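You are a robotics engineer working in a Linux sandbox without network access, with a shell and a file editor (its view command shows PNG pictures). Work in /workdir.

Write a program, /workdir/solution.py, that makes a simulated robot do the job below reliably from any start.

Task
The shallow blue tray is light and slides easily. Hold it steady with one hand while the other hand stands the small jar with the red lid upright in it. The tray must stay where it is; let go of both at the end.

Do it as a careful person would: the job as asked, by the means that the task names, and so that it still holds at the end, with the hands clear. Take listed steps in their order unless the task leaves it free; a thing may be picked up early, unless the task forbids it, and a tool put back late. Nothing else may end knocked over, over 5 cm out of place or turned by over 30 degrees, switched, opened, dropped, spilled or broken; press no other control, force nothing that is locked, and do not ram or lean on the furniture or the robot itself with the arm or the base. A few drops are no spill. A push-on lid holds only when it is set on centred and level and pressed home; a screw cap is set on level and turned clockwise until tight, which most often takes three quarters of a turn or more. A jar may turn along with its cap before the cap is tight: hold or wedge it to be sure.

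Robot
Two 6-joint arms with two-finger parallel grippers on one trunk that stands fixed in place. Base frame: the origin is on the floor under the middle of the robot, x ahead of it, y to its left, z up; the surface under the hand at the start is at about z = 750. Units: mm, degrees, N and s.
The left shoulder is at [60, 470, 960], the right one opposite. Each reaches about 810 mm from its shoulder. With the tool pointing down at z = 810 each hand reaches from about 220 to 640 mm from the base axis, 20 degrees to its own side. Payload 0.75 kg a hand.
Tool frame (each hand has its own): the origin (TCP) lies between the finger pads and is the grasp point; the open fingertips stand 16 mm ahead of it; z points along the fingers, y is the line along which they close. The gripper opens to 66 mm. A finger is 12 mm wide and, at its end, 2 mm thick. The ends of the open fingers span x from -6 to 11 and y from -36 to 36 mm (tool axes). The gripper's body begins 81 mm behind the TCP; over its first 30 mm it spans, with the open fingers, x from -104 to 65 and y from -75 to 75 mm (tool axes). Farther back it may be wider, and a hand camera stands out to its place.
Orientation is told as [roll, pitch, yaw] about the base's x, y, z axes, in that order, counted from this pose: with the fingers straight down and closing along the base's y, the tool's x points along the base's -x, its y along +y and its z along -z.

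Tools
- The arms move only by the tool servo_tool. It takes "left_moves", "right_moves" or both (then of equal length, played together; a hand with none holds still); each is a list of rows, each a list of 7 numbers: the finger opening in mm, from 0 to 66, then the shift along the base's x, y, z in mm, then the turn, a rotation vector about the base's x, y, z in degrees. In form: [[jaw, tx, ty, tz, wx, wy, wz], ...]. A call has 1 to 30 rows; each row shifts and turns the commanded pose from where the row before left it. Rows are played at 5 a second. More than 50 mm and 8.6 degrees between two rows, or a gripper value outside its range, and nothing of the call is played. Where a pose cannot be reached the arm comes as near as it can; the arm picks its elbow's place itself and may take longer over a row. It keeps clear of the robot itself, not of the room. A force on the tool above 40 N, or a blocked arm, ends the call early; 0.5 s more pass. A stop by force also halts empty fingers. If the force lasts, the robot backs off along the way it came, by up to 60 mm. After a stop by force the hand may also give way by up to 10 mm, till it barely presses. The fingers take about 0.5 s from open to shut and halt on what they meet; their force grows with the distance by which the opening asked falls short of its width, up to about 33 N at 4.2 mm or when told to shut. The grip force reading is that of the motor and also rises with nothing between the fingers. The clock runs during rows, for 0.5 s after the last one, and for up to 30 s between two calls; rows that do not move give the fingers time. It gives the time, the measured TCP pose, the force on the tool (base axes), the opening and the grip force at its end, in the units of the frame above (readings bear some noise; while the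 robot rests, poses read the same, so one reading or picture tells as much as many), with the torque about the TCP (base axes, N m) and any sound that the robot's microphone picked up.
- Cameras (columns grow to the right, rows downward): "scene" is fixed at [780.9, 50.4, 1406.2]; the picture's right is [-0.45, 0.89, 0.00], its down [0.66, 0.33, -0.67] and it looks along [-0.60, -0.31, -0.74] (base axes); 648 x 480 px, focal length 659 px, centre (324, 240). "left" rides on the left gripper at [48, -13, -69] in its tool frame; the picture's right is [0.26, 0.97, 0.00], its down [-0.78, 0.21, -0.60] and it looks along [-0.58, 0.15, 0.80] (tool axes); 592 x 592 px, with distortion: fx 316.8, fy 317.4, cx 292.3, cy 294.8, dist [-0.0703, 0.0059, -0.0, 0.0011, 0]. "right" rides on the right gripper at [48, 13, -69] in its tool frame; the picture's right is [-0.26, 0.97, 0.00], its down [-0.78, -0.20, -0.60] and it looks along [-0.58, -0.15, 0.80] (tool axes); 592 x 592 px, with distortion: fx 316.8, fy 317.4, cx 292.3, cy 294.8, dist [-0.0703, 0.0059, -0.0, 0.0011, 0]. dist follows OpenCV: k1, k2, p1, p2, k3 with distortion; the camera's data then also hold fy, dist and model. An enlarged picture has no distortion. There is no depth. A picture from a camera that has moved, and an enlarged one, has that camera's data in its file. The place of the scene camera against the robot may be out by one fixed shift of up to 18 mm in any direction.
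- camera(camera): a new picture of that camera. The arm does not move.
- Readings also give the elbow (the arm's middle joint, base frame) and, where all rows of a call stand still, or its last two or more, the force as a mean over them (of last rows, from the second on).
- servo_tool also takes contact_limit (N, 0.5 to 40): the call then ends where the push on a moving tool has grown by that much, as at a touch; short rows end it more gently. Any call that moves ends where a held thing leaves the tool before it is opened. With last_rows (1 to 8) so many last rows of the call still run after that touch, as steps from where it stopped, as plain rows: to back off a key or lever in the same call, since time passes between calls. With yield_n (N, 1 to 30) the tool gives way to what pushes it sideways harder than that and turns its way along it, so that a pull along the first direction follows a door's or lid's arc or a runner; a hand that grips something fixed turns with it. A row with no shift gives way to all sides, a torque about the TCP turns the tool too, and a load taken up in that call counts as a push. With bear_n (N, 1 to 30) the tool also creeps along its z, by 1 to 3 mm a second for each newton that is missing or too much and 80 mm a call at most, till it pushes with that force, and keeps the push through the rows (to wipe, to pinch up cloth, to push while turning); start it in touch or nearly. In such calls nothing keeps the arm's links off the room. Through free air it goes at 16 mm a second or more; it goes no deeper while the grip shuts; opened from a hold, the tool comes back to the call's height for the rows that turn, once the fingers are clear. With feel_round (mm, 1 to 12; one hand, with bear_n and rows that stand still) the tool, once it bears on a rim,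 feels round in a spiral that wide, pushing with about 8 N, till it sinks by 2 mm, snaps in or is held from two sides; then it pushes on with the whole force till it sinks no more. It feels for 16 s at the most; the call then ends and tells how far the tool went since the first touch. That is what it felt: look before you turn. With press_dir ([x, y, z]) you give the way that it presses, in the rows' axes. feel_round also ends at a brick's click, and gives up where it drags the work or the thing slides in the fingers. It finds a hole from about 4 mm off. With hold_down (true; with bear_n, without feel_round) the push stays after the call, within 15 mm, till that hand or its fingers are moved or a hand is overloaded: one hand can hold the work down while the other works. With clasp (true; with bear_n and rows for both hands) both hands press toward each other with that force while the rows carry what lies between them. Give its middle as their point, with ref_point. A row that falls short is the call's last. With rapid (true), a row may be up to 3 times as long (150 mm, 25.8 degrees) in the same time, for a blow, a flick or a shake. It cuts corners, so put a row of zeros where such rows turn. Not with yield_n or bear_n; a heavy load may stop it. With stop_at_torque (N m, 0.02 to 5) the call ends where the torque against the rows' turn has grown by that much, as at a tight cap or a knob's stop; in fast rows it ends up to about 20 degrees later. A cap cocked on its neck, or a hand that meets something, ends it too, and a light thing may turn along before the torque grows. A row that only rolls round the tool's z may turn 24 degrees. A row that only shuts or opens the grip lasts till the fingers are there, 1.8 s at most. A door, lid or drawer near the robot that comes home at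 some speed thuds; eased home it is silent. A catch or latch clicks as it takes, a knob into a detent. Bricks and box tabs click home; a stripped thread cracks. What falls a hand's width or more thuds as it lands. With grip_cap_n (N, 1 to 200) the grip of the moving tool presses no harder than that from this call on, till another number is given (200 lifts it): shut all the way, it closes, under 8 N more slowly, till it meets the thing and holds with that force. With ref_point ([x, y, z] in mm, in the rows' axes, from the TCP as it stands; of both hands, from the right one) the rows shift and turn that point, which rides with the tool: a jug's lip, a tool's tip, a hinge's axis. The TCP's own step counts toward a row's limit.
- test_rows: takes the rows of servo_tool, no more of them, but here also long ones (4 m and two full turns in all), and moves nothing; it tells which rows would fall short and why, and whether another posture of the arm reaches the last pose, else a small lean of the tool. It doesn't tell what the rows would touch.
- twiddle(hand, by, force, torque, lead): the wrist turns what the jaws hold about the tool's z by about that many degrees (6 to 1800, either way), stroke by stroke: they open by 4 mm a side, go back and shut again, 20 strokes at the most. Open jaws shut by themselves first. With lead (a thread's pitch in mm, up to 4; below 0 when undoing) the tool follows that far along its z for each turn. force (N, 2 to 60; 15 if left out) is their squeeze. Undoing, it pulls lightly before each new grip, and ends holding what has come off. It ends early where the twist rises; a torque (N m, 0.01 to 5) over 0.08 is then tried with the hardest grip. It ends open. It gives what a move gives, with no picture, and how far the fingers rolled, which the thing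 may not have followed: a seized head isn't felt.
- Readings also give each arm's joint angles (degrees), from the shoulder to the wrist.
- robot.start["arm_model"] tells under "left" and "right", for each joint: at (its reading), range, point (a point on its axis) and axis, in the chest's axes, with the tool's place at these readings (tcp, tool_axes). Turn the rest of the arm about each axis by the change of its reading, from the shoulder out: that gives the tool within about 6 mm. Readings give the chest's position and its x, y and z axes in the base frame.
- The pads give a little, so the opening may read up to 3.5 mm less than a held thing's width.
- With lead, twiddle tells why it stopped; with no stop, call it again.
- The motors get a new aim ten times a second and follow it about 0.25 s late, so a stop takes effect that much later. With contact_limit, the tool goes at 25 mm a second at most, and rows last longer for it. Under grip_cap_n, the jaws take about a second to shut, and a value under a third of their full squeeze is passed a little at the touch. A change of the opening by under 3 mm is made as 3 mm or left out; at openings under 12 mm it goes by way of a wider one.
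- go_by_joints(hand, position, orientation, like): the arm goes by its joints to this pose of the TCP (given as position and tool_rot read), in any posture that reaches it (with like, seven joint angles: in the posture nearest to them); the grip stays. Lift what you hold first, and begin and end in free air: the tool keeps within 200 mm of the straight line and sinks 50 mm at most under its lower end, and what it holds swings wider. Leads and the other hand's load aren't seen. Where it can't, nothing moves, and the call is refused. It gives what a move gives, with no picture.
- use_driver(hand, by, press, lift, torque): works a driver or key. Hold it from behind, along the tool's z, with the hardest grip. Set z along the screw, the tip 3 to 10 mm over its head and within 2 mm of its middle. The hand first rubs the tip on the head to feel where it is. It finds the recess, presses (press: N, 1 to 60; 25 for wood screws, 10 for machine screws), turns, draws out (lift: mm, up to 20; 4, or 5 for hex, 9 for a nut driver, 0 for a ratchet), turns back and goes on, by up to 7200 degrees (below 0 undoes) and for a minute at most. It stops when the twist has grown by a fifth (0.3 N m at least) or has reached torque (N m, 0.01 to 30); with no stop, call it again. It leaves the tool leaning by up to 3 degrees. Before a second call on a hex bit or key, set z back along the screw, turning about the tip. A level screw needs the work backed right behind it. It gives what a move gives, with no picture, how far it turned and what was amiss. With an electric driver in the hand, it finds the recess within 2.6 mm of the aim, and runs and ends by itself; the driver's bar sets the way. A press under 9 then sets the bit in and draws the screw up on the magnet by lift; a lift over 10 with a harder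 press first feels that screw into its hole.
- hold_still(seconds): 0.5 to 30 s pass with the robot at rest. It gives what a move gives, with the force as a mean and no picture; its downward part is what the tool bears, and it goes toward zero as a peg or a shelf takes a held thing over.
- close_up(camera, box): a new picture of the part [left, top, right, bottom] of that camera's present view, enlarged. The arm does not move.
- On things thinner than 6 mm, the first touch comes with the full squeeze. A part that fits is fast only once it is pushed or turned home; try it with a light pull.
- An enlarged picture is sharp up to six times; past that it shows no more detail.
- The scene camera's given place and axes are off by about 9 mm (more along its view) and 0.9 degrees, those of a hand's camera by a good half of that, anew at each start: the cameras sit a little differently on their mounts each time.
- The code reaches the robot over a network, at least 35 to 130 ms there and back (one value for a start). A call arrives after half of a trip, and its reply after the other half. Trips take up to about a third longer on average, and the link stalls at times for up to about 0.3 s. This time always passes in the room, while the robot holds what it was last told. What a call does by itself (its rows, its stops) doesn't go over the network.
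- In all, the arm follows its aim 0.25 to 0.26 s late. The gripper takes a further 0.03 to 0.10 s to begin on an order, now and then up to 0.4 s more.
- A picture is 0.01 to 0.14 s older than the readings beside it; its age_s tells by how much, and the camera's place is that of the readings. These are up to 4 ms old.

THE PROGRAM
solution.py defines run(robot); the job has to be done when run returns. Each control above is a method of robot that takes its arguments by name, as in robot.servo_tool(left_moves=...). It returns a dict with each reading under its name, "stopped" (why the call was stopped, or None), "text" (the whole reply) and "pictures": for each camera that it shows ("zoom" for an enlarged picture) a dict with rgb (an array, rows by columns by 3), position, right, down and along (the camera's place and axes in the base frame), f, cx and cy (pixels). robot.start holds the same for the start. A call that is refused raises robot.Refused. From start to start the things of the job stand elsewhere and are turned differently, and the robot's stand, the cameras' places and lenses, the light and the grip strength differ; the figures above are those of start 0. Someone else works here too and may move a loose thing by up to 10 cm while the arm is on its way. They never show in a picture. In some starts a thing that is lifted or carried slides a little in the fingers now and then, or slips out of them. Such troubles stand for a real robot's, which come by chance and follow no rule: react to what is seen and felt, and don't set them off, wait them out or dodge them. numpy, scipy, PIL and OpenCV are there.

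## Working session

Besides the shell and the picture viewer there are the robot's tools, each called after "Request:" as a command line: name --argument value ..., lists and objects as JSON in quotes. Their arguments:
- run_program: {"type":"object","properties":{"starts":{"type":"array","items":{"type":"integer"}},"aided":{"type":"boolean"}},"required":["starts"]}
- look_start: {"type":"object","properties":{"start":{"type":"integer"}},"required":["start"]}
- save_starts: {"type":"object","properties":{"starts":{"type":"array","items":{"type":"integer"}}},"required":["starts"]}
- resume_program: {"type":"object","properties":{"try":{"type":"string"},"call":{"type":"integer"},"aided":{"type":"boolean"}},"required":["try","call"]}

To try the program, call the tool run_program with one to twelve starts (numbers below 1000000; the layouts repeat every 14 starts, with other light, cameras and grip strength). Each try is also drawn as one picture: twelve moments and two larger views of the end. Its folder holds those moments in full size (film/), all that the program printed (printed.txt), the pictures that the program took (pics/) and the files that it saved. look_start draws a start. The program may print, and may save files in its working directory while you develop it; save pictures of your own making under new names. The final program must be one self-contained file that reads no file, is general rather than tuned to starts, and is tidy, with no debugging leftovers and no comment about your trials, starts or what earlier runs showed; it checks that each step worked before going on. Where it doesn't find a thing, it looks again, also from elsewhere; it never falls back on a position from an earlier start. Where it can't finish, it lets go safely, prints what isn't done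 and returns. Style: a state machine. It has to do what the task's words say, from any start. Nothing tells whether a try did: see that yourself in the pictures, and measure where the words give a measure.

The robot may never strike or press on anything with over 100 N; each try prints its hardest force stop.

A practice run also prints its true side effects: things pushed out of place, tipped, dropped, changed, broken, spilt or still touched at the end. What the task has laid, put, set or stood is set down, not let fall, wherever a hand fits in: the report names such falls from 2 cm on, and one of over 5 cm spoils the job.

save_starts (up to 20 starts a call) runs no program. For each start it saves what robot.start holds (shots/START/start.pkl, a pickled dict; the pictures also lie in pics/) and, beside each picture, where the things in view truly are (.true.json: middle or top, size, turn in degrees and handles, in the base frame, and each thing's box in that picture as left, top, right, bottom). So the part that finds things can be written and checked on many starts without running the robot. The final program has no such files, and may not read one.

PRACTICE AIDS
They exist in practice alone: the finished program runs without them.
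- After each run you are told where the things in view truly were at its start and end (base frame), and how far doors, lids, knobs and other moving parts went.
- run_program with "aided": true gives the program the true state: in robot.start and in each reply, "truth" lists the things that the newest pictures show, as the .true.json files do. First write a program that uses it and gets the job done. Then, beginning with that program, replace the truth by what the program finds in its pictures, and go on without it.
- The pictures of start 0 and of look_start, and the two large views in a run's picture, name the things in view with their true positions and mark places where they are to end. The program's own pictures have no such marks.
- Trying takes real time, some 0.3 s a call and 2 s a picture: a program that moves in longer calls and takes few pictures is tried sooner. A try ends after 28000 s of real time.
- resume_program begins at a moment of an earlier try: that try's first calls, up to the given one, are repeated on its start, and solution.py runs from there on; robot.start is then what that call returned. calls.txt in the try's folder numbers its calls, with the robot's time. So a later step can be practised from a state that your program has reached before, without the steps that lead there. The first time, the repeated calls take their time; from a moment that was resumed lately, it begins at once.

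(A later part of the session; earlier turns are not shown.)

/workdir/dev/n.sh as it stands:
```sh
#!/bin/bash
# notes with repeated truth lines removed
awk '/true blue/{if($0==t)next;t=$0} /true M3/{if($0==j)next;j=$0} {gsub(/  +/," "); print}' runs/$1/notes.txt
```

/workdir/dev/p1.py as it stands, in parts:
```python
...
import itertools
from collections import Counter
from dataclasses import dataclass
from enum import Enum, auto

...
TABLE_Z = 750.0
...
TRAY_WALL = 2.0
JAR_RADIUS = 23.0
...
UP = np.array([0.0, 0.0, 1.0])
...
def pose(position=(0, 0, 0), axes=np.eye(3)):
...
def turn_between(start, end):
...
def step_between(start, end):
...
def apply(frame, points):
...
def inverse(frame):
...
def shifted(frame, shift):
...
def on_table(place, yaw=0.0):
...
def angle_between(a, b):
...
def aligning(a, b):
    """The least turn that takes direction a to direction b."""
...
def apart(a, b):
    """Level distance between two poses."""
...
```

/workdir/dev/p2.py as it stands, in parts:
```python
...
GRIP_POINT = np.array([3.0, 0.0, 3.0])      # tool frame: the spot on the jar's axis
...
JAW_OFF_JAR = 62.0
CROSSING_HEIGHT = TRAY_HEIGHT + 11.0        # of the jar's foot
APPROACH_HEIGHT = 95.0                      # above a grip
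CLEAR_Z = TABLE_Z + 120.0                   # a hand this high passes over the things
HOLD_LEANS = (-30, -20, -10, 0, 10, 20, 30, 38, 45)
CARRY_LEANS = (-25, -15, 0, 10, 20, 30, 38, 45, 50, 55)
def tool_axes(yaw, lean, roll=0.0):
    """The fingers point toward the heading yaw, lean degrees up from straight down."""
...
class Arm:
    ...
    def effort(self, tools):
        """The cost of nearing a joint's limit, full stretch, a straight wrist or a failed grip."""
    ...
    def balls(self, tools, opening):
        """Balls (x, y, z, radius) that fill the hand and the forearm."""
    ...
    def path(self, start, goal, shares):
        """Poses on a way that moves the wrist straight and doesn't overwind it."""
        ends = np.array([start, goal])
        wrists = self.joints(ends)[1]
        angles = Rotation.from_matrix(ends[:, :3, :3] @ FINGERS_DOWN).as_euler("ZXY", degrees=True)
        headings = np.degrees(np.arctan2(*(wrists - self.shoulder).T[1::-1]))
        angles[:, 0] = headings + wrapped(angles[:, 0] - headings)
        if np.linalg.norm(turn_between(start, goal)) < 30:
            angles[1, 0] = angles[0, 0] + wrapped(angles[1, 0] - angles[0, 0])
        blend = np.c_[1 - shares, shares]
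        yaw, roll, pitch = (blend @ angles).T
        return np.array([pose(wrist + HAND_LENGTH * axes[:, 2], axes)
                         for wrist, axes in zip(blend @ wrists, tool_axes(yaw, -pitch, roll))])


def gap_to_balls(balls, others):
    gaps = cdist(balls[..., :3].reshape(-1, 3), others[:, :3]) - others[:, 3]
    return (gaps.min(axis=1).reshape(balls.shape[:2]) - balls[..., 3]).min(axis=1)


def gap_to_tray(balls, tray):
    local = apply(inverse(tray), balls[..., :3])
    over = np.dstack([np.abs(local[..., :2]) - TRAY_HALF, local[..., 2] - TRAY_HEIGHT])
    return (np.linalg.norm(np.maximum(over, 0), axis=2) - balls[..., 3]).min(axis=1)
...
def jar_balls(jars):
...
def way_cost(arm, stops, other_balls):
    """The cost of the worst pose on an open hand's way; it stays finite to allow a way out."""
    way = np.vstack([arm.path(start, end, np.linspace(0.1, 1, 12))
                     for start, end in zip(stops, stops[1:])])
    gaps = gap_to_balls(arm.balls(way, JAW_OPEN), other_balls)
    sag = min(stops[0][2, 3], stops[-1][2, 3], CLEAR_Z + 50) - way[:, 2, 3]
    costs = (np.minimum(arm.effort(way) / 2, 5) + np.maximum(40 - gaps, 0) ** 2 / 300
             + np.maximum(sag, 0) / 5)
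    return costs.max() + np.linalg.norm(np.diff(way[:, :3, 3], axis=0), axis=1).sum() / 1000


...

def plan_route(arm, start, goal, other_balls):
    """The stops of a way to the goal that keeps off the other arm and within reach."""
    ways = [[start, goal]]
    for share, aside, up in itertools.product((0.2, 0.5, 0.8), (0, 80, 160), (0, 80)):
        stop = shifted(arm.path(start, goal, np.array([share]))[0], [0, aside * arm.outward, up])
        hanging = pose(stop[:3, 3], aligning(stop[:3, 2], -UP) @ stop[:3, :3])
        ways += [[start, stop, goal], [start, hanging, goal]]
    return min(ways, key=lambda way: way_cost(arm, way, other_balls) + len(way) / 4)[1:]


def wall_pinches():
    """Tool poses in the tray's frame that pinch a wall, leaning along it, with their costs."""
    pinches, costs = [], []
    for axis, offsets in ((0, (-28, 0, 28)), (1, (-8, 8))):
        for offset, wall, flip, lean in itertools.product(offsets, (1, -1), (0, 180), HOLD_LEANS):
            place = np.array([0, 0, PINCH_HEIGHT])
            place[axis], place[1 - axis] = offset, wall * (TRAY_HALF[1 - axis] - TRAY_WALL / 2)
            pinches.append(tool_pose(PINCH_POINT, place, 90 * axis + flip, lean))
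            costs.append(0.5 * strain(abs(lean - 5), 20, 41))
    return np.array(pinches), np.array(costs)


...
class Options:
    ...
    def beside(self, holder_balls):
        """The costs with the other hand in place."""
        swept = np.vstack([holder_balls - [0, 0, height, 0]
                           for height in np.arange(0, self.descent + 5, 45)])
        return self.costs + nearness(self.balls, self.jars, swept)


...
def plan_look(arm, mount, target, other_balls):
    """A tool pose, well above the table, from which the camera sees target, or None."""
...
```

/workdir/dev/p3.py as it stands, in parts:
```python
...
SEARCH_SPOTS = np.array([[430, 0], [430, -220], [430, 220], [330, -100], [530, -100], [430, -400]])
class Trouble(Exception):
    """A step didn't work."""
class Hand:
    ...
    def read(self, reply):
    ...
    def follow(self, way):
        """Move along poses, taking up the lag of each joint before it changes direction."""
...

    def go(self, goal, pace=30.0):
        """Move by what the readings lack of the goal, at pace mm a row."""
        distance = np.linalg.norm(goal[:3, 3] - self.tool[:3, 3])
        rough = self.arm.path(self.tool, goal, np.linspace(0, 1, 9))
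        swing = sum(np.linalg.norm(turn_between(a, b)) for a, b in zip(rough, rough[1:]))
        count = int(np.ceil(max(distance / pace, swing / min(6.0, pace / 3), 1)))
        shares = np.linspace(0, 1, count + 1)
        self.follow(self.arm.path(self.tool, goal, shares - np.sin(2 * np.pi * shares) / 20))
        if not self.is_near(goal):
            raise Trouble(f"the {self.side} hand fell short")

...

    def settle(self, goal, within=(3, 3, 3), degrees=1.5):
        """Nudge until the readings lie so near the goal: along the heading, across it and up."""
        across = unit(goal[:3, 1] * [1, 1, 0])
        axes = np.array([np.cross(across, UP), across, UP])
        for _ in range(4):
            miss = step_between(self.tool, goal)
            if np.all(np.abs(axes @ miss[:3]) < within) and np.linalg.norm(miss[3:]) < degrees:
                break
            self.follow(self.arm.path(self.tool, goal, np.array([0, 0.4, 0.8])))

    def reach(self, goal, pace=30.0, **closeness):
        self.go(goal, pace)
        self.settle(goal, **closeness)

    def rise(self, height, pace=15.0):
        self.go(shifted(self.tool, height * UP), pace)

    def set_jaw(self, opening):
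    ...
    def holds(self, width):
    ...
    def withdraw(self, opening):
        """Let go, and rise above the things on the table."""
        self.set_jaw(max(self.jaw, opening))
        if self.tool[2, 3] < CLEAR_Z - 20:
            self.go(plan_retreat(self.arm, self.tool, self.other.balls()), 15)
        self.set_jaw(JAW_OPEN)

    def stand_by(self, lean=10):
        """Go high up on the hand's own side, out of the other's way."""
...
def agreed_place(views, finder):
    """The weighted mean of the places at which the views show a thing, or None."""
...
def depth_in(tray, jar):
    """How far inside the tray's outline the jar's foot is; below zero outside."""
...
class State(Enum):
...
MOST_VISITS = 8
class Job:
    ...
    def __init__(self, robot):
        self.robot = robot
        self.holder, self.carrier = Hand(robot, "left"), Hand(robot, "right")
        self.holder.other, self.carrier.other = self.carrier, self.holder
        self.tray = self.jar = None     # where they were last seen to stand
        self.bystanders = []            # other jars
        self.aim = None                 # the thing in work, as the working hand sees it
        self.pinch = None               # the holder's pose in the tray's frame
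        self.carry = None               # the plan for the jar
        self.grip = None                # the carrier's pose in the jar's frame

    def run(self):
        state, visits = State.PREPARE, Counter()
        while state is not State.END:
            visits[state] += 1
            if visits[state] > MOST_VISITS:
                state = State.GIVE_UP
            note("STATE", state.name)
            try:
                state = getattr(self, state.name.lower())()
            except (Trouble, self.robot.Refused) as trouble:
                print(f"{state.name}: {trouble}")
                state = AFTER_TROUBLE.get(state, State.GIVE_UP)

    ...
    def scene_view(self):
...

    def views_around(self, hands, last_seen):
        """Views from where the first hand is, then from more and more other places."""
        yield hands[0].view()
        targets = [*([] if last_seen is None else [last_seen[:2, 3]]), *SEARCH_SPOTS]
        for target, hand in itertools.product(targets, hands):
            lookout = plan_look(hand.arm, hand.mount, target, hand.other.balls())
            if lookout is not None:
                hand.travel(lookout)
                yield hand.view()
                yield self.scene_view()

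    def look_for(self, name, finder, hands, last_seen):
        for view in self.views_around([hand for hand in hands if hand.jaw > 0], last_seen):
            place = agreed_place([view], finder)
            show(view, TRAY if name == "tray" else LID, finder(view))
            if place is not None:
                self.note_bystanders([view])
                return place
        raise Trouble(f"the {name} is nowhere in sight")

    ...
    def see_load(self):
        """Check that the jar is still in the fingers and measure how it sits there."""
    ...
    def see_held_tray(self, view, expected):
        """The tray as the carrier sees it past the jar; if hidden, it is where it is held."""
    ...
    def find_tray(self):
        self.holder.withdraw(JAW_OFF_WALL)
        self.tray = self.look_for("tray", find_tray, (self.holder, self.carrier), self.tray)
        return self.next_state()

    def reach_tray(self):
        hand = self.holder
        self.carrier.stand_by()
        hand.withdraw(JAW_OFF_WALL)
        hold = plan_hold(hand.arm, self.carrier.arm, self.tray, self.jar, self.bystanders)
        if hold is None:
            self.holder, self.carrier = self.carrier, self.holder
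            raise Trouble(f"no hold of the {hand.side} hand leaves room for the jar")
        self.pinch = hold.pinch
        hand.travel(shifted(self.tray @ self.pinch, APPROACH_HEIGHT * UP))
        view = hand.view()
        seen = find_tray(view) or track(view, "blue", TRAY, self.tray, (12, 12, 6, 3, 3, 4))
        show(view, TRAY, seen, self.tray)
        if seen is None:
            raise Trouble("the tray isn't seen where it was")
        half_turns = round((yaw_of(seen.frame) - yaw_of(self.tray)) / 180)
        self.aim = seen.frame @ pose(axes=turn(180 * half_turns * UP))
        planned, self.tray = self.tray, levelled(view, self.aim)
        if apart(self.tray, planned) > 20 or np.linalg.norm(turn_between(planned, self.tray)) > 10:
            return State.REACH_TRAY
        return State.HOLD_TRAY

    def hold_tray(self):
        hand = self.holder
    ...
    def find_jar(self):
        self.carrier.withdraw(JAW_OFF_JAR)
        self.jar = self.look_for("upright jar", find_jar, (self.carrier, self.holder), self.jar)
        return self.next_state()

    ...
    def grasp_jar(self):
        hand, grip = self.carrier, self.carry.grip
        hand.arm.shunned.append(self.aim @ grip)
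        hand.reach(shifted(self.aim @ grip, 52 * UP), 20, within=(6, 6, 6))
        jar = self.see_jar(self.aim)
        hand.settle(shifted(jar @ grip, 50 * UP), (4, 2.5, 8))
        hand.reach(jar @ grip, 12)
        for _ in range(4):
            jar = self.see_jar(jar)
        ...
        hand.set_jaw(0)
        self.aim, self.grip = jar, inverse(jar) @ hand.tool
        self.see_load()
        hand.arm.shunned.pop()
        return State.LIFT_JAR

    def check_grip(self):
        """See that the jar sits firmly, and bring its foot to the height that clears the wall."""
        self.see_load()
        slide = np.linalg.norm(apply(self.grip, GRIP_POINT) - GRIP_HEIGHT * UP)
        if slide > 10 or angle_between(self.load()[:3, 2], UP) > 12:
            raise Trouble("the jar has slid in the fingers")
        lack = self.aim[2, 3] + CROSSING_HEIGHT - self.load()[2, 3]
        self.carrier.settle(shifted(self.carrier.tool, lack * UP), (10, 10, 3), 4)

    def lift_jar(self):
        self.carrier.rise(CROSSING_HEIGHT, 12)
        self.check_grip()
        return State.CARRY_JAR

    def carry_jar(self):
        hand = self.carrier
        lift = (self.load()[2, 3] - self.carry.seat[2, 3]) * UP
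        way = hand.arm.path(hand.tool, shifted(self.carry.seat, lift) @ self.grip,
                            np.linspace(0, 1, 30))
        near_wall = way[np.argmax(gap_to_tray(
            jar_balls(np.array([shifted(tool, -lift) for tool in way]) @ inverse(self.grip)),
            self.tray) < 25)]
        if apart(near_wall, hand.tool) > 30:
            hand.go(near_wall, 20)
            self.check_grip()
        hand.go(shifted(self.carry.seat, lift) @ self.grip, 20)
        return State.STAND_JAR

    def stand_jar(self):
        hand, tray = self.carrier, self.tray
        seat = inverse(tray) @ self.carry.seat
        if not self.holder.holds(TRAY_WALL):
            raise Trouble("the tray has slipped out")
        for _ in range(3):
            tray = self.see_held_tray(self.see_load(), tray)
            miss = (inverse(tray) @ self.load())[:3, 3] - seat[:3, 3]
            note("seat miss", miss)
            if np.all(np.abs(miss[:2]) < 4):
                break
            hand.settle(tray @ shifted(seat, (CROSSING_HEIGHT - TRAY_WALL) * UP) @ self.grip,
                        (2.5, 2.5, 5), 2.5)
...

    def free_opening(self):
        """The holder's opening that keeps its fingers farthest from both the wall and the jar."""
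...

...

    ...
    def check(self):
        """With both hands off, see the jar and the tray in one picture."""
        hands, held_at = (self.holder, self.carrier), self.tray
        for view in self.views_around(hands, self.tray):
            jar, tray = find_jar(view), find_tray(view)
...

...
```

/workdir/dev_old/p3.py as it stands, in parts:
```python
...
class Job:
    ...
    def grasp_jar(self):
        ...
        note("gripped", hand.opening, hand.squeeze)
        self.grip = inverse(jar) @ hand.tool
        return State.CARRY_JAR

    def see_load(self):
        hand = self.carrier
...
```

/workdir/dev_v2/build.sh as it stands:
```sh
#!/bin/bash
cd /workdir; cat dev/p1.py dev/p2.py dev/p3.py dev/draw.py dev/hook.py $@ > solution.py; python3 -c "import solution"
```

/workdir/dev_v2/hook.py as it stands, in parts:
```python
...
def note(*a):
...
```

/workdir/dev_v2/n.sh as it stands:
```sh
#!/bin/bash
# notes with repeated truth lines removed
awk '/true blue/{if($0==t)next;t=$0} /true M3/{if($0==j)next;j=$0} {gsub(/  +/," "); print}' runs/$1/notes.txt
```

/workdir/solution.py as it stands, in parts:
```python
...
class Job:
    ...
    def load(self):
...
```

View /tmp/a.png

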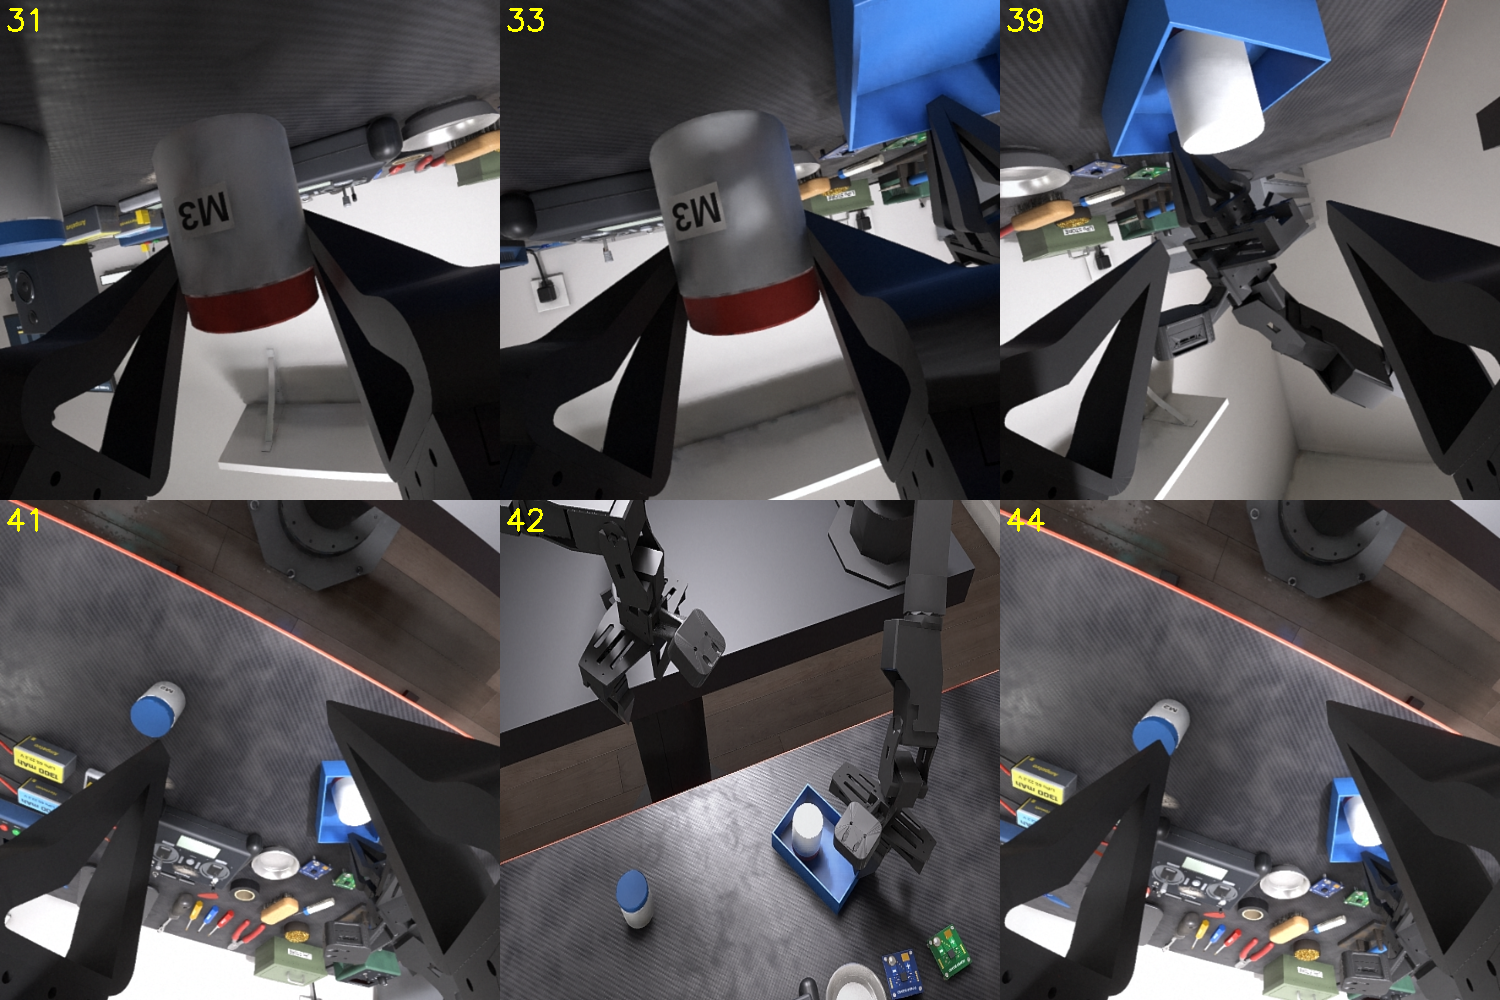

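```bash
cd /workdir; cat > dev/t13.py <<'EOF'
import re,sys,glob,numpy as np
for d in sys.argv[1:]:
    L=open(d+'/notes.txt').read().split('\n');lean=None;g=[]
    for l in L:
        if l.startswith('carry'): lean=l.split()[2]
        m=re.match(r'grip \[(.*?)\] foot \[(.*?)\] (\S+) (\S+)',l)
        if m: g.append([*map(float,m[1].split()),float(m[3]),float(m[4])])
    if not g: continue
    g=np.array(g);keep=[0]+[i for i in range(1,len(g)) if abs(g[i,3]-g[i-1,3])>0.25 or np.linalg.norm(g[i,:3]-g[i-1,:3])>2]
    print(d[5:].replace('start',''),'L'+lean[:-3],' > '.join('%.1f %.1f %.0f w%.1f F%.0f'%tuple(g[i]) for i in keep))
EOF
python3 dev/t13.py runs/00[4-9]_start* 2>&1 | sort -k2,2 | cut -c1-170
```

```text
      ~~~~^^^^^^^^^^^^^^^^
    L=open(d+'/notes.txt').read().split('\n');lean=None;g=[]
  File "/workdir/dev/t13.py", line 3, in <module>
Traceback (most recent call last):
FileNotFoundError: [Errno 2] No such file or directory: 'runs/005_start9/notes.txt'
```

```bash
cd /workdir; python3 dev/t13.py runs/00[46789]_start* 2>&1 | sort -k2,2 | cut -c1-170; dev/n.sh 004_start9 | sed -n '/LIFT/,$p' | head -14 | cut -c1-200
```

```text
007_8 L25 0.9 -0.5 38 w43.0 F33 > -1.1 -0.3 48 w42.0 F33 > 1.1 -0.2 38 w41.5 F32 > 0.5 -0.2 47 w41.8 F33
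008_22 L25 0.4 -0.1 39 w41.6 F33
006_0 L30 1.7 -0.1 38 w43.2 F33 > 2.8 -0.3 38 w42.2 F30
006_4 L30 0.6 -0.1 36 w43.7 F30 > 1.9 -0.4 36 w43.3 F29
007_10 L30 0.3 -0.1 38 w43.2 F20 > 0.1 -0.1 38 w42.8 F20
007_6 L30 0.6 0.2 36 w44.8 F33
008_14 L30 2.4 -0.3 36 w42.2 F33 > 2.5 -0.3 36 w41.8 F32
008_16 L30 -2.6 0.9 38 w44.8 F33 > -0.9 -0.2 37 w44.8 F33
008_18 L30 -0.3 -0.2 36 w42.0 F33
008_20 L30 0.0 0.1 36 w44.8 F21
008_24 L30 0.8 -0.1 38 w42.2 F32
009_21 L30 0.3 -0.1 37 w41.8 F24
006_1 L38 -0.3 -0.1 36 w44.3 F31
006_2 L38 0.5 -0.1 38 w42.7 F27
007_13 L38 -1.0 0.2 37 w44.8 F24
007_7 L38 0.1 0.1 35 w44.3 F32 > 1.0 0.1 35 w43.9 F31
008_15 L38 0.8 -0.2 37 w43.8 F26
009_27 L38 -0.3 0.1 37 w44.8 F33
006_3 L45 0.8 -0.3 38 w44.8 F26
006_5 L45 -0.3 0.3 35 w45.0 F28
008_17 L45 8.3 0.6 38 w44.7 F30
008_19 L45 0.3 0.2 36 w44.5 F33 > 2.2 0.6 36 w44.5 F32
008_21 L45 1.0 -0.6 37 w41.8 F24
007_12 L50 1.2 -0.7 37 w42.2 F25
007_9 L50 1.9 0.2 38 w44.5 F33 > 5.8 -0.9 39 w41.7 F33
009_39 L50 1.7 -0.6 39 w42.7 F24 > 2.5 -0.7 39 w42.1 F23 > 2.8 -0.9 39 w41.8 F22
007_11 L55 -0.2 1.9 37 w44.6 F32 > -0.4 0.3 38 w44.6 F32
008_23 L55 2.1 0.2 39 w44.5 F29
008_25 L55 0.2 2.4 37 w44.3 F26 > 3.8 0.5 38 w42.2 F24 > 5.4 0.2 38 w41.6 F23
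009_23 L55 3.3 -1.3 40 w43.0 F29 > 6.0 -1.8 41 w42.2 F27
009_26 L55 2.7 -0.9 41 w43.6 F29
009_37 L55 1.1 0.3 39 w43.7 F24 > 3.3 -0.9 40 w43.0 F22
```

```bash
cd /workdir; sed -n 30,37p runs/009_start23/calls.txt | cut -c1-150; python3 - <<'EOF'
import pickle
st,log=pickle.load(open('/workdir/runs/009_start23/log.pkl','rb'))
rows=log[34][1]['right_moves']
open('/workdir/solution.py','w').write('''
ROWS=%r
def run(robot):
    print(robot.start['right_position'], robot.start['right_gripper_width'])
    r=robot.servo_tool(right_moves=ROWS)
    print(r['right_position'], r['right_gripper_width'], r['stopped'])
    r=robot.camera(camera='right')
'''%rows)
EOF
ls runs/004_start9; grep -n -i "left the tool" -B8 runs/004_start9/printed.txt | cut -c1-200 | head -30
```

```text
30 41.3 s servo_tool
31 41.3 s camera
32 43.6 s servo_tool
33 43.6 s camera
34 45.3 s servo_tool
35 48.8 s servo_tool
36 50.4 s servo_tool
37 52.7 s servo_tool
calls.txt
film
film.png
fits.jpg
log.pkl
notes.txt
pics
printed.txt
solution.py
1:the right hand was stopped: stopped in row 5 (right hand): the held thing left the tool; the commanded pose is now the measured one
```

Request:
resume_program --try "009_start23" --call 34 --aided true

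```text
start 23: the program ran to its end; ended at 49 s after 2 calls; force stops 0; side effects: screw jar2 tipped; motor tray is still touched; picture: runs/010_start23/film.png
truly, at the start (base frame, mm): blue motor tray middle [454.0, 175.0, 767.0], turned -150.0 degrees; M3 parts jar middle [430.0, 8.0, 777.0], turned -90.0 degrees; blue motor tray top [454.0, 175.0, 752.0], turned -150.0 degrees; blue jar lid middle [430.0, -112.0, 802.0], turned -90.0 degrees; circuit board middle [625.0, 305.0, 756.0], turned -84.0 degrees; red jar lid middle [430.0, 8.0, 802.0], turned -90.0 degrees; circuit board middle [625.0, 230.0, 756.0], turned -98.0 degrees; M2 parts jar middle [430.0, -112.0, 777.0], turned -90.0 degrees; parts dish middle [635.0, 152.0, 762.0], turned -90.0 degrees; soldering iron middle [763.0, 420.0, 790.0], turned 0.0 degrees; solder wire tube middle [751.0, 308.0, 757.0], turned -20.0 degrees; soldering iron cord middle [659.0, 556.0, 756.0]; iron stand middle [750.0, 420.0, 775.0], turned -90.0 degrees; nail brush middle [770.0, 235.0, 767.0], turned -10.0 degrees; insulating tape middle [760.0, 150.0, 759.0], turned -90.0 degrees
truly, at the end (base frame, mm): blue motor tray middle [454.0, 177.0, 767.0], turned -150.0 degrees; M3 parts jar middle [436.0, 159.0, 783.0], turned 10.0 degrees; blue motor tray top [454.0, 177.0, 752.0], turned -150.0 degrees; red jar lid middle [436.0, 159.0, 757.0], turned 10.0 degrees; circuit board middle [625.0, 230.0, 756.0], turned -98.0 degrees; parts dish middle [635.0, 152.0, 762.0], turned -90.0 degrees; circuit board middle [625.0, 305.0, 756.0], turned -84.0 degrees; solder wire tube middle [751.0, 308.0, 757.0], turned -20.0 degrees; radio controller middle [678.0, 10.0, 774.0], turned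 -90.0 degrees; insulating tape middle [760.0, 150.0, 759.0], turned -90.0 degrees; nail brush middle [770.0, 235.0, 767.0], turned -10.0 degrees; blue jar lid middle [430.0, -112.0, 802.0], turned -90.0 degrees; M2 parts jar middle [430.0, -112.0, 777.0], turned -90.0 degrees; soldering iron middle [763.0, 420.0, 790.0], turned 0.0 degrees; iron stand middle [750.0, 420.0, 775.0], turned -90.0 degrees; brass wool middle [860.0, 335.0, 769.0], slid to -0.0 (shut 0.0, open 7.0)
truly, parts that move: radio power button slides from 0 (shut) to 2 (open) mm: -0 at the start, -0 to -0 on the way, -0 at the end; radio pitch stick turns from -25 (shut) to 25 (open) degrees: -0 at the start, -0 to -0 on the way, -0 at the end; radio roll gimbal turns from -25 (shut) to 25 (open) degrees: 0 at the start, 0 to 0 on the way, 0 at the end; brass wool slides from 0 (shut) to 7 (open) mm: -0 at the start, -0 to -0 on the way, -0 at the end
[468.3, 76.8, 835.8] 42.2
[439.7, 164.8, 832.9] 0.0 stopped in row 12 (right hand): the held thing left the tool; the commanded pose is now the measured one
```

```bash
cd /workdir; python3 - <<'EOF'
import pickle
st,log=pickle.load(open('/workdir/runs/009_start23/log.pkl','rb'))
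rows=log[34][1]['right_moves']
open('/workdir/solution.py','w').write('''
ROWS=%r
def run(robot):
    for i,row in enumerate(ROWS):
        r=robot.servo_tool(right_moves=[row])
        c=robot.camera(camera='right')
        print(i+1,r['time'],r['right_position'], r['right_gripper_width'],r['right_grasp_force'], (r['stopped'] or '')[30:60],[(t['name'][:2],t['centre'],t['yaw'],t['tilt']) for t in c['truth'] if t['name'] in('M3 parts jar','blue motor tray') and 'centre' in t])
'''%rows)
EOF
dev/n.sh 004_start9 | grep -B14 -A3 "left the tool" | cut -c1-200
```

```text
 see 21 jar [426.98 5.91 747.15] d [ 1.36 -0.77 0.08] [0.03 0.57 4.53] q 1.00 1.00 1.00 0.34
 mv 22 t 27.60 r 6 66.00 [ 1.7 -1.2 -49.9 0. -0.2 0.1] -> [426.4, 2.7, 785.5] [-1.7, -54.8, -0.4] w 66.10 F [-7.6, -14.6, 6.9] 
 mv 23 t 28.80 r 3 66.00 [ 0.3 2.6 3.1 0.8 -0.2 -0.3] -> [427.2, 5.0, 787.7] [-0.1, -54.9, -2.0] w 66.10 F [-6.5, -15.6, 6.3] 
 see 24 jar [435.08 4.27 750.45] d [ 2.24 -0.36 3. ] [-1.33 -5.89 -1.47] q 0.73 0.98 1.00 0.61
grip miss [1.21 0.41 4.39]
 mv 25 t 30.10 r 3 66.00 [ 1. 0.3 3.5 0. -0.1 0. ] -> [427.4, 5.5, 788.2] [-0.1, -55.0, -1.9] w 66.10 F [-5.3, -14.2, 2.7] 
 mv 26 t 31.20 r 3 66.00 [ 1.3 0.1 3.3 0. -0. -0.1] -> [427.5, 5.7, 788.4] [-0.7, -54.9, -1.3] w 66.10 F [-3.0, -9.7, 1.4] 
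 mv 27 t 32.40 r 3 66.00 [ 1.2 -0.1 3.1 0.3 -0.1 -0.2] -> [428.9, 5.2, 789.4] [-0.7, -55.0, -1.6] w 66.10 F [-3.6, -10.7, 0.4] 
 mv 28 t 33.60 r 3 66.00 [ 0.1 0.3 2.3 0.3 -0. 0. ] -> [428.7, 5.5, 789.2] [0.0, -54.9, -2.3] w 66.10 F [2.3, 6.1, -3.1] 
 see 29 jar [434.21 4.5 750.27] d [ 0.25 -0.11 -0.06] [-0.87 -4.67 -3.91] q 0.76 0.96 1.00 0.63
grip miss [0.02 0.02 2.43]
 mv 30 t 35.40 r 2 0.00 [0. 0. 0. 0. 0. 0.] -> [428.8, 5.5, 789.5] [0.0, -54.9, -2.3] w 44.00 F [-0.2, -0.5, -1.1] 
gripped 44.00 33.10
STATE CARRY_JAR
 mv 31 t 37.40 r 5 0.00 [ 0. 0. 45. 0. 0. 0.] -> [429.4, 5.0, 826.9] [-1.1, -54.5, -1.3] w 0.00 F [-3.9, -8.5, 0.6] stopped in row 5 (right hand): the held thing left the tool; the commanded pose is n
STATE GIVE_UP
```

Request:
resume_program --try "009_start23" --call 34 --aided true

```text
start 23: the program ran to its end; ended at 55 s after 24 calls; force stops 0; side effects: screw jar2 tipped; standoff21 tipped; standoff22 tipped; motor tray is still touched; screw jar2 is still touched; screw jar2/cap is still touched; picture: runs/011_start23/film.png
truly, at the start (base frame, mm): blue motor tray middle [454.0, 175.0, 767.0], turned -150.0 degrees; M3 parts jar middle [430.0, 8.0, 777.0], turned -90.0 degrees; blue motor tray top [454.0, 175.0, 752.0], turned -150.0 degrees; blue jar lid middle [430.0, -112.0, 802.0], turned -90.0 degrees; circuit board middle [625.0, 305.0, 756.0], turned -84.0 degrees; red jar lid middle [430.0, 8.0, 802.0], turned -90.0 degrees; circuit board middle [625.0, 230.0, 756.0], turned -98.0 degrees; M2 parts jar middle [430.0, -112.0, 777.0], turned -90.0 degrees; parts dish middle [635.0, 152.0, 762.0], turned -90.0 degrees; soldering iron middle [763.0, 420.0, 790.0], turned 0.0 degrees; solder wire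 tube middle [751.0, 308.0, 757.0], turned -20.0 degrees; soldering iron cord middle [659.0, 556.0, 756.0]; iron stand middle [750.0, 420.0, 775.0], turned -90.0 degrees; nail brush middle [770.0, 235.0, 767.0], turned -10.0 degrees; insulating tape middle [760.0, 150.0, 759.0], turned -90.0 degrees
truly, at the end (base frame, mm): blue motor tray middle [449.0, 190.0, 767.0], turned -162.0 degrees; M3 parts jar middle [447.0, 139.0, 817.0], turned 6.0 degrees; blue motor tray top [449.0, 190.0, 752.0], turned -162.0 degrees; red jar lid middle [451.0, 157.0, 835.0], turned 6.0 degrees; circuit board middle [625.0, 230.0, 756.0], turned -98.0 degrees; parts dish middle [635.0, 152.0, 762.0], turned -90.0 degrees; circuit board middle [625.0, 305.0, 756.0], turned -84.0 degrees; radio throttle stick middle [664.0, 56.0, 811.0], turned to -25.0 degrees (shut -25.0, open 25.0); radio yaw gimbal middle [676.0, 56.0, 788.0], turned to 0.0 degrees (shut -25.0, open 25.0); solder wire tube middle [751.0, 308.0, 757.0], turned -20.0 degrees; radio controller middle [678.0, 10.0, 774.0], turned -90.0 degrees; nail brush middle [770.0, 235.0, 767.0], turned -10.0 degrees; radio power button middle [672.0, 10.0, 792.0], slid to -0.0 (shut 0.0, open 2.0); blue jar lid middle [430.0, -112.0, 802.0], turned -90.0 degrees; M2 parts jar middle [430.0, -112.0, 777.0], turned -90.0 degrees; brass wool middle [860.0, 335.0, 769.0], slid to -0.0 (shut 0.0, open 7.0)
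truly, parts that move: radio throttle stick turns from -25 (shut) to 25 (open) degrees: -25 at the start, -25 to -25 on the way, -25 at the end; radio yaw gimbal turns from -25 (shut) to 25 (open) degrees: 0 at the start, 0 to 0 on the way, 0 at the end; radio power button slides from 0 (shut) to 2 (open) mm: -0 at the start, -0 to -0 on the way, -0 at the end; radio pitch stick turns from -25 (shut) to 25 (open) degrees: -0 at the start, -0 to -0 on the way, -0 at the end; radio roll gimbal turns from -25 (shut) to 25 (open) degrees: 0 at the start, 0 to 0 on the way, 0 at the end; radio arm switch turns from -20 (shut) to 20 (open) degrees: -20 at the start, -20 to -20 on the way, -20 at the end; brass wool slides from 0 (shut) to 7 (open) mm: -0 at the start, -0 to -0 on the way, -0 at the end
1 46.0 [468.1, 77.3, 835.5] 42.2 26.5  [('bl', [454.0, 175.0, 767.0], -150.0, 0), ('M3', [467.0, 79.0, 822.0], -58.0, 1)]
2 46.8 [469.9, 86.3, 836.2] 43.5 0.1  [('bl', [454.0, 175.0, 767.0], -150.0, 0), ('M3', [469.0, 88.0, 809.0], -51.0, 11)]
3 47.6 [471.2, 95.2, 833.2] 42.0 28.6  [('bl', [454.0, 175.0, 767.0], -150.0, 0), ('M3', [470.0, 97.0, 806.0], -46.0, 11)]
4 48.5 [473.5, 107.4, 832.9] 42.0 28.5  [('bl', [454.0, 175.0, 767.0], -150.0, 0), ('M3', [473.0, 108.0, 805.0], -39.0, 11)]
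5 49.3 [480.8, 113.9, 830.6] 42.0 29.2  [('bl', [454.0, 177.0, 767.0], -151.0, 0), ('M3', [480.0, 114.0, 802.0], -33.0, 11)]
6 50.1 [486.0, 120.9, 831.1] 42.0 29.2  [('bl', [454.0, 180.0, 767.0], -153.0, 0), ('M3', [483.0, 119.0, 801.0], -24.0, 6)]
7 51.0 [482.4, 132.1, 831.3] 42.0 28.8  [('bl', [450.0, 188.0, 767.0], -160.0, 0), ('M3', [477.0, 128.0, 801.0], -14.0, 6)]
8 52.0 [472.1, 143.1, 833.5] 42.0 28.6  [('bl', [449.0, 190.0, 767.0], -162.0, 0), ('M3', [463.0, 133.0, 808.0], -3.0, 28)]
9 52.8 [465.8, 149.4, 836.2] 41.8 27.9  [('bl', [449.0, 190.0, 767.0], -162.0, 0), ('M3', [457.0, 136.0, 813.0], 3.0, 36)]
10 53.6 [457.4, 154.6, 838.0] 41.6 27.6  [('bl', [449.0, 190.0, 767.0], -162.0, 0), ('M3', [449.0, 139.0, 817.0], 6.0, 43)]
11 54.5 [456.4, 155.3, 837.7] 41.6 27.3  [('bl', [449.0, 190.0, 767.0], -162.0, 0), ('M3', [448.0, 139.0, 817.0], 6.0, 44)]
12 55.3 [456.0, 155.6, 837.7] 41.6 27.3  [('bl', [449.0, 190.0, 767.0], -162.0, 0), ('M3', [447.0, 139.0, 817.0], 6.0, 44)]
```

```bash
cd /workdir; python3 - <<'EOF'
p='dev/p2.py'; s=open(p).read()
old=s[s.index('CROSSING_HEIGHT = '):s.index('HOLD_LEANS')]
s=s.replace(old,'''CARRY_HEIGHT = 42.0                 # of the jar's foot
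CROSSING_HEIGHT = 60.0              # clears the wall even if the jar slides in the fingers
APPROACH_HEIGHT = 95.0              # of a hand over its grip
CLEAR_Z = TABLE_Z + 120.0           # a hand this high passes over the things
''')
s=s.replace("np.arange(0, self.descent + 5, 45)","np.linspace(0, self.descent, 3)")
s=s.replace('''                         for wrist, axes in zip(blend @ wrists, tool_axes(yaw, -pitch, roll))])
''','''                         for wrist, axes in zip(blend @ wrists, tool_axes(yaw, -pitch, roll))])

    def paced_path(self, start, goal, pace):
        """The poses after start, about pace mm apart and closer at both ends."""
        distance = np.linalg.norm(goal[:3, 3] - start[:3, 3])
        rough = self.path(start, goal, np.linspace(0, 1, 9))
        swing = sum(np.linalg.norm(turn_between(a, b)) for a, b in zip(rough, rough[1:]))
        count = int(np.ceil(max(distance / pace, swing / min(6.0, pace / 3), 1)))
        shares = np.arange(1, count + 1) / count
        return self.path(start, goal, shares - np.sin(2 * np.pi * shares) / 20)
''')
old=s[s.index('def plan_route('):s.index('def wall_pinches')]
new='''def plan_route(arm, start, goal, other_balls):
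    """The stops of a way to the goal that keeps off the other arm and within reach, or None."""
    ways = [[start, goal]]
    for share, aside, up in itertools.product((0.2, 0.5, 0.8), (0, 80, 160), (0, 80)):
        stop = shifted(arm.path(start, goal, np.array([share]))[0], [0, aside * arm.outward, up])
        hanging = pose(stop[:3, 3], aligning(stop[:3, 2], -UP) @ stop[:3, :3])
        ways += [[start, stop, goal], [start, hanging, goal]]
    costs = [way_cost(arm, way, other_balls) + (len(way) - 2) / 4 for way in ways]
    if min(costs) > 3 + way_cost(arm, [start, start], other_balls):
        return None
    return ways[np.argmin(costs)][1:]


'''
s=s.replace(old,new)
s=s.replace('''    costs = (np.minimum(arm.effort(way) / 2, 5) + np.maximum(40 - gaps, 0) ** 2 / 300
''','''    costs = (np.minimum(arm.effort(way) / 3, 5) + np.maximum(40 - gaps, 0) ** 2 / 300
''')
open(p,'w').write(s)

p='dev/p1.py'; s=open(p).read()
s=s.replace("from collections import Counter\n","from collections import Counter\nfrom contextlib import suppress\n")
open(p,'w').write(s)

p='dev/p3.py'; s=open(p).read()
old=s[s.index('    def go(self, goal'):s.index('    def settle(')]
new='''    def go(self, *stops, pace=30):
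        """Move by what the readings lack of each stop in turn, at pace mm a row."""
        way = [self.tool]
        for stop in stops:
            way.extend(self.arm.paced_path(way[-1], stop, pace))
        self.follow(way)
        if not self.is_near(stops[-1]):
            raise Trouble(f"the {self.side} hand fell short")

    def is_near(self, goal):
        miss = step_between(self.tool, goal)
        return np.linalg.norm(miss[:3]) < 45 and np.linalg.norm(miss[3:]) < 12

    def travel(self, goal):
        route = plan_route(self.arm, self.tool, goal, self.other.balls())
        if route is None:
            raise Trouble(f"the {self.side} hand has no free way")
        self.go(*route)

'''
s=s.replace(old,new)
s=s.replace('''    def reach(self, goal, pace=30.0, **closeness):
        self.go(goal, pace)
''','''    def reach(self, goal, pace, **closeness):
        self.go(goal, pace=pace)
''')
s=s.replace('''    def rise(self, height, pace=15.0):
        self.go(shifted(self.tool, height * UP), pace)
''','''    def rise(self, height, pace):
        self.go(shifted(self.tool, height * UP), pace=pace)
''')
s=s.replace("self.other.balls()), 15)","self.other.balls()), pace=15)")
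s=s.replace('''        self.grip = None                # the carrier's pose in the jar's frame
''','''        self.grip = None                # the carrier's pose in the jar's frame
        self.first_grip = None          # the same, before the jar was lifted
        self.visits = Counter()
''')
s=s.replace('''        state, visits = State.PREPARE, Counter()
        while state is not State.END:
            visits[state] += 1
            if visits[state] > MOST_VISITS:''','''        state = State.PREPARE
        while state is not State.END:
            self.visits[state] += 1
            if self.visits[state] > MOST_VISITS:''')
old=s[s.index('    def views_around('):s.index('            place = agreed_place([view], finder)')]
new='''    def views_around(self, first, last_seen):
        """Views from where the first hand is, then from more and more other places."""
        yield first.view()
        hands = [hand for hand in (first, first.other) if hand.jaw > 0]
        targets = [*([] if last_seen is None else [last_seen[:2, 3]]), *SEARCH_SPOTS]
        for hand in hands:
            for free in hands:
                free.stand_by()
            yield self.scene_view()
            for target in targets:
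                lookout = plan_look(hand.arm, hand.mount, target, hand.other.balls())
                if lookout is not None:
                    with suppress(Trouble):
                        hand.travel(lookout)
                    yield hand.view()

    def look_for(self, name, finder, hand, last_seen):
        for view in self.views_around(hand, last_seen):
'''
s=s.replace(old,new)
s=s.replace("find_tray, (self.holder, self.carrier), self.tray)","find_tray, self.holder, self.tray)")
s=s.replace("find_jar, (self.carrier, self.holder), self.jar)","find_jar, self.carrier, self.jar)")
s=s.replace('''        hands, held_at = (self.holder, self.carrier), self.tray
        for view in self.views_around(hands, self.tray):''','''        held_at = self.tray
        for view in self.views_around(self.holder, self.tray):''')
s=s.replace('''            return State.REACH_TRAY
        for hand in hands:
            hand.stand_by()
''','''            return State.REACH_TRAY
        self.carrier.stand_by()
        self.holder.stand_by()
''')
s=s.replace('''        self.see_load()
        hand.arm.shunned.pop()
''','''        self.see_load()
        self.first_grip = self.grip
        hand.arm.shunned.pop()
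''')
old=s[s.index('    def check_grip(self):'):s.index('    def free_opening(self):')]
new='''    def check_grip(self):
        """See that the jar sits as it was gripped.  Each new grip is allowed more of a slide."""
        self.see_load()
        slide = np.linalg.norm(apply(self.grip, GRIP_POINT) - apply(self.first_grip, GRIP_POINT))
        tilt = angle_between(self.grip[2, :3], self.first_grip[2, :3])
        note("slide", slide, tilt)
        if max(slide / 7, tilt / 8) > self.visits[State.LIFT_JAR]:
            raise Trouble("the jar has slid in the fingers")

    def lift_jar(self):
        self.carrier.rise(CARRY_HEIGHT, 12)
        self.check_grip()
        return State.CARRY_JAR

    def at_height(self, tool, height):
        """The pose above or below tool that holds the jar's foot so high over the table."""
        foot = (tool @ inverse(self.grip))[2, 3]
        return shifted(tool, (self.aim[2, 3] + height - foot) * UP)

    def cross_wall(self, goal):
        hand = self.carrier
        hand.go(self.at_height(hand.tool, CROSSING_HEIGHT), self.at_height(goal, CROSSING_HEIGHT),
                self.at_height(goal, CARRY_HEIGHT + 4), pace=20)

    def carry_jar(self):
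        hand, goal = self.carrier, self.carry.seat @ self.carry.grip
        way = hand.arm.path(self.carry.pick @ self.carry.grip, goal, np.linspace(0, 1, 30))
        gaps = gap_to_tray(jar_balls(way @ inverse(self.carry.grip)), self.tray)
        near_wall = way[np.argmax(gaps < 30)]
        if apart(near_wall, hand.tool) > 40:
            hand.go(self.at_height(near_wall, CARRY_HEIGHT), pace=20)
            self.check_grip()
        self.cross_wall(goal)
        if not self.holder.holds(TRAY_WALL):
            raise Trouble("the tray has slipped out")
        return State.STAND_JAR

    def over(self, spot, height):
        """The pose that holds the jar so high over the spot, as upright as the arm has room for."""
        hand, jar = self.carrier, self.load()
        for share in (1, 0.5, 0):
            righting = aligning(jar[:3, 2], jar[:3, 2] + share * (spot[:3, 2] - jar[:3, 2]))
            tool = pose(apply(spot, height * UP), righting @ jar[:3, :3]) @ self.grip
            if way_cost(hand.arm, [tool, tool], self.holder.balls()) < 2.5:
                break
        return tool

    def stand_jar(self):
        hand, tray = self.carrier, self.tray
        seat = inverse(tray) @ self.carry.seat
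        for _ in range(3):
            tray = self.see_held_tray(self.see_load(), tray)
            miss = (inverse(tray) @ self.load())[:3, 3] - seat[:3, 3]
            note("seat miss", miss)
            if np.all(np.abs(miss[:2]) < 5):
                break
            hand.settle(self.over(tray @ seat, CARRY_HEIGHT), (2.5, 2.5, 5), 2.5)
        hand.reach(self.over(tray @ seat, 12), 8, within=(4, 4, 6), degrees=3)
        tray = self.see_held_tray(self.see_load(), tray)
        self.lower_onto(tray @ seat)
        return State.FIND_JAR

    def lower_onto(self, spot):
        """Lower the jar in small steps until it sinks no farther."""
        def height():
            return (inverse(spot) @ self.load())[2, 3]

        heights = [height()]
        for _ in range(14):
            self.carrier.rise(-np.clip(heights[-1] / 2, 3, 15), 5)
            stalled = len(heights) > 1 and heights[-2] - height() < 2.5
            if stalled:
                with suppress(Trouble):
                    self.see_load()
            heights.append(height())
            note("down", heights[-1])
            if heights[-1] < (6 if stalled else -4):
                self.jar = on_table(self.load()[:3, 3])
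                return
        raise Trouble("the jar doesn't come down")

    def put_jar_down(self):
        """Set down a jar that can't be carried on: on the spot, or else where it came from."""
        hand = self.carrier
        if hand.holds(2 * JAR_RADIUS):
            depth = depth_in(self.tray, self.load())
            if abs(depth) < JAR_RADIUS + 4 or (depth > 0 and not self.holder.holds(TRAY_WALL)):
                self.cross_wall(self.aim @ self.carry.grip)
            spot = pose([*self.load()[:2, 3], self.aim[2, 3]], self.aim[:3, :3])
            hand.go(self.over(spot, 15), pace=8)
            self.lower_onto(spot)
        return State.FIND_JAR

'''
s=s.replace(old,new)
s=s.replace('''        self.aim, self.grip = jar, inverse(jar) @ hand.tool
        self.see_load()
        self.first_grip = self.grip
''','''        self.grip = inverse(jar) @ hand.tool
        self.see_load()
        self.aim, self.first_grip = self.load(), self.grip
''')
s=s.replace("self.cross_wall(self.aim @ self.carry.grip)","self.cross_wall(self.aim @ self.first_grip)")
open(p,'w').write(s)
EOF
dev/build.sh; cat > dev/s.sh <<'EOF'
#!/bin/bash
for d in "$@"; do echo -n "${d#runs/}: "; grep STATE $d/notes.txt | awk '{printf "%s ", $2}' | sed 's/PREPARE REACH_TRAY HOLD_TRAY REACH_JAR GRASP_JAR LIFT_JAR/../; s/CARRY_JAR STAND_JAR FIND_JAR RELEASE_TRAY CHECK/../; s/_JAR/_J/g; s/_TRAY/_T/g'; grep -E "^(slide|seat miss)" $d/notes.txt | tr '\n' ' ' | sed 's/  */ /g; s/seat miss//g; s/\(\.[0-9]\)[0-9]/\1/g'; echo -n "down "; grep "^down" $d/notes.txt | awk '{printf "%.0f ", $2}'; echo "none:$(grep -c 'see.*None' $d/notes.txt)"; done
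EOF
chmod +x dev/s.sh
```

```text
(no output)
```

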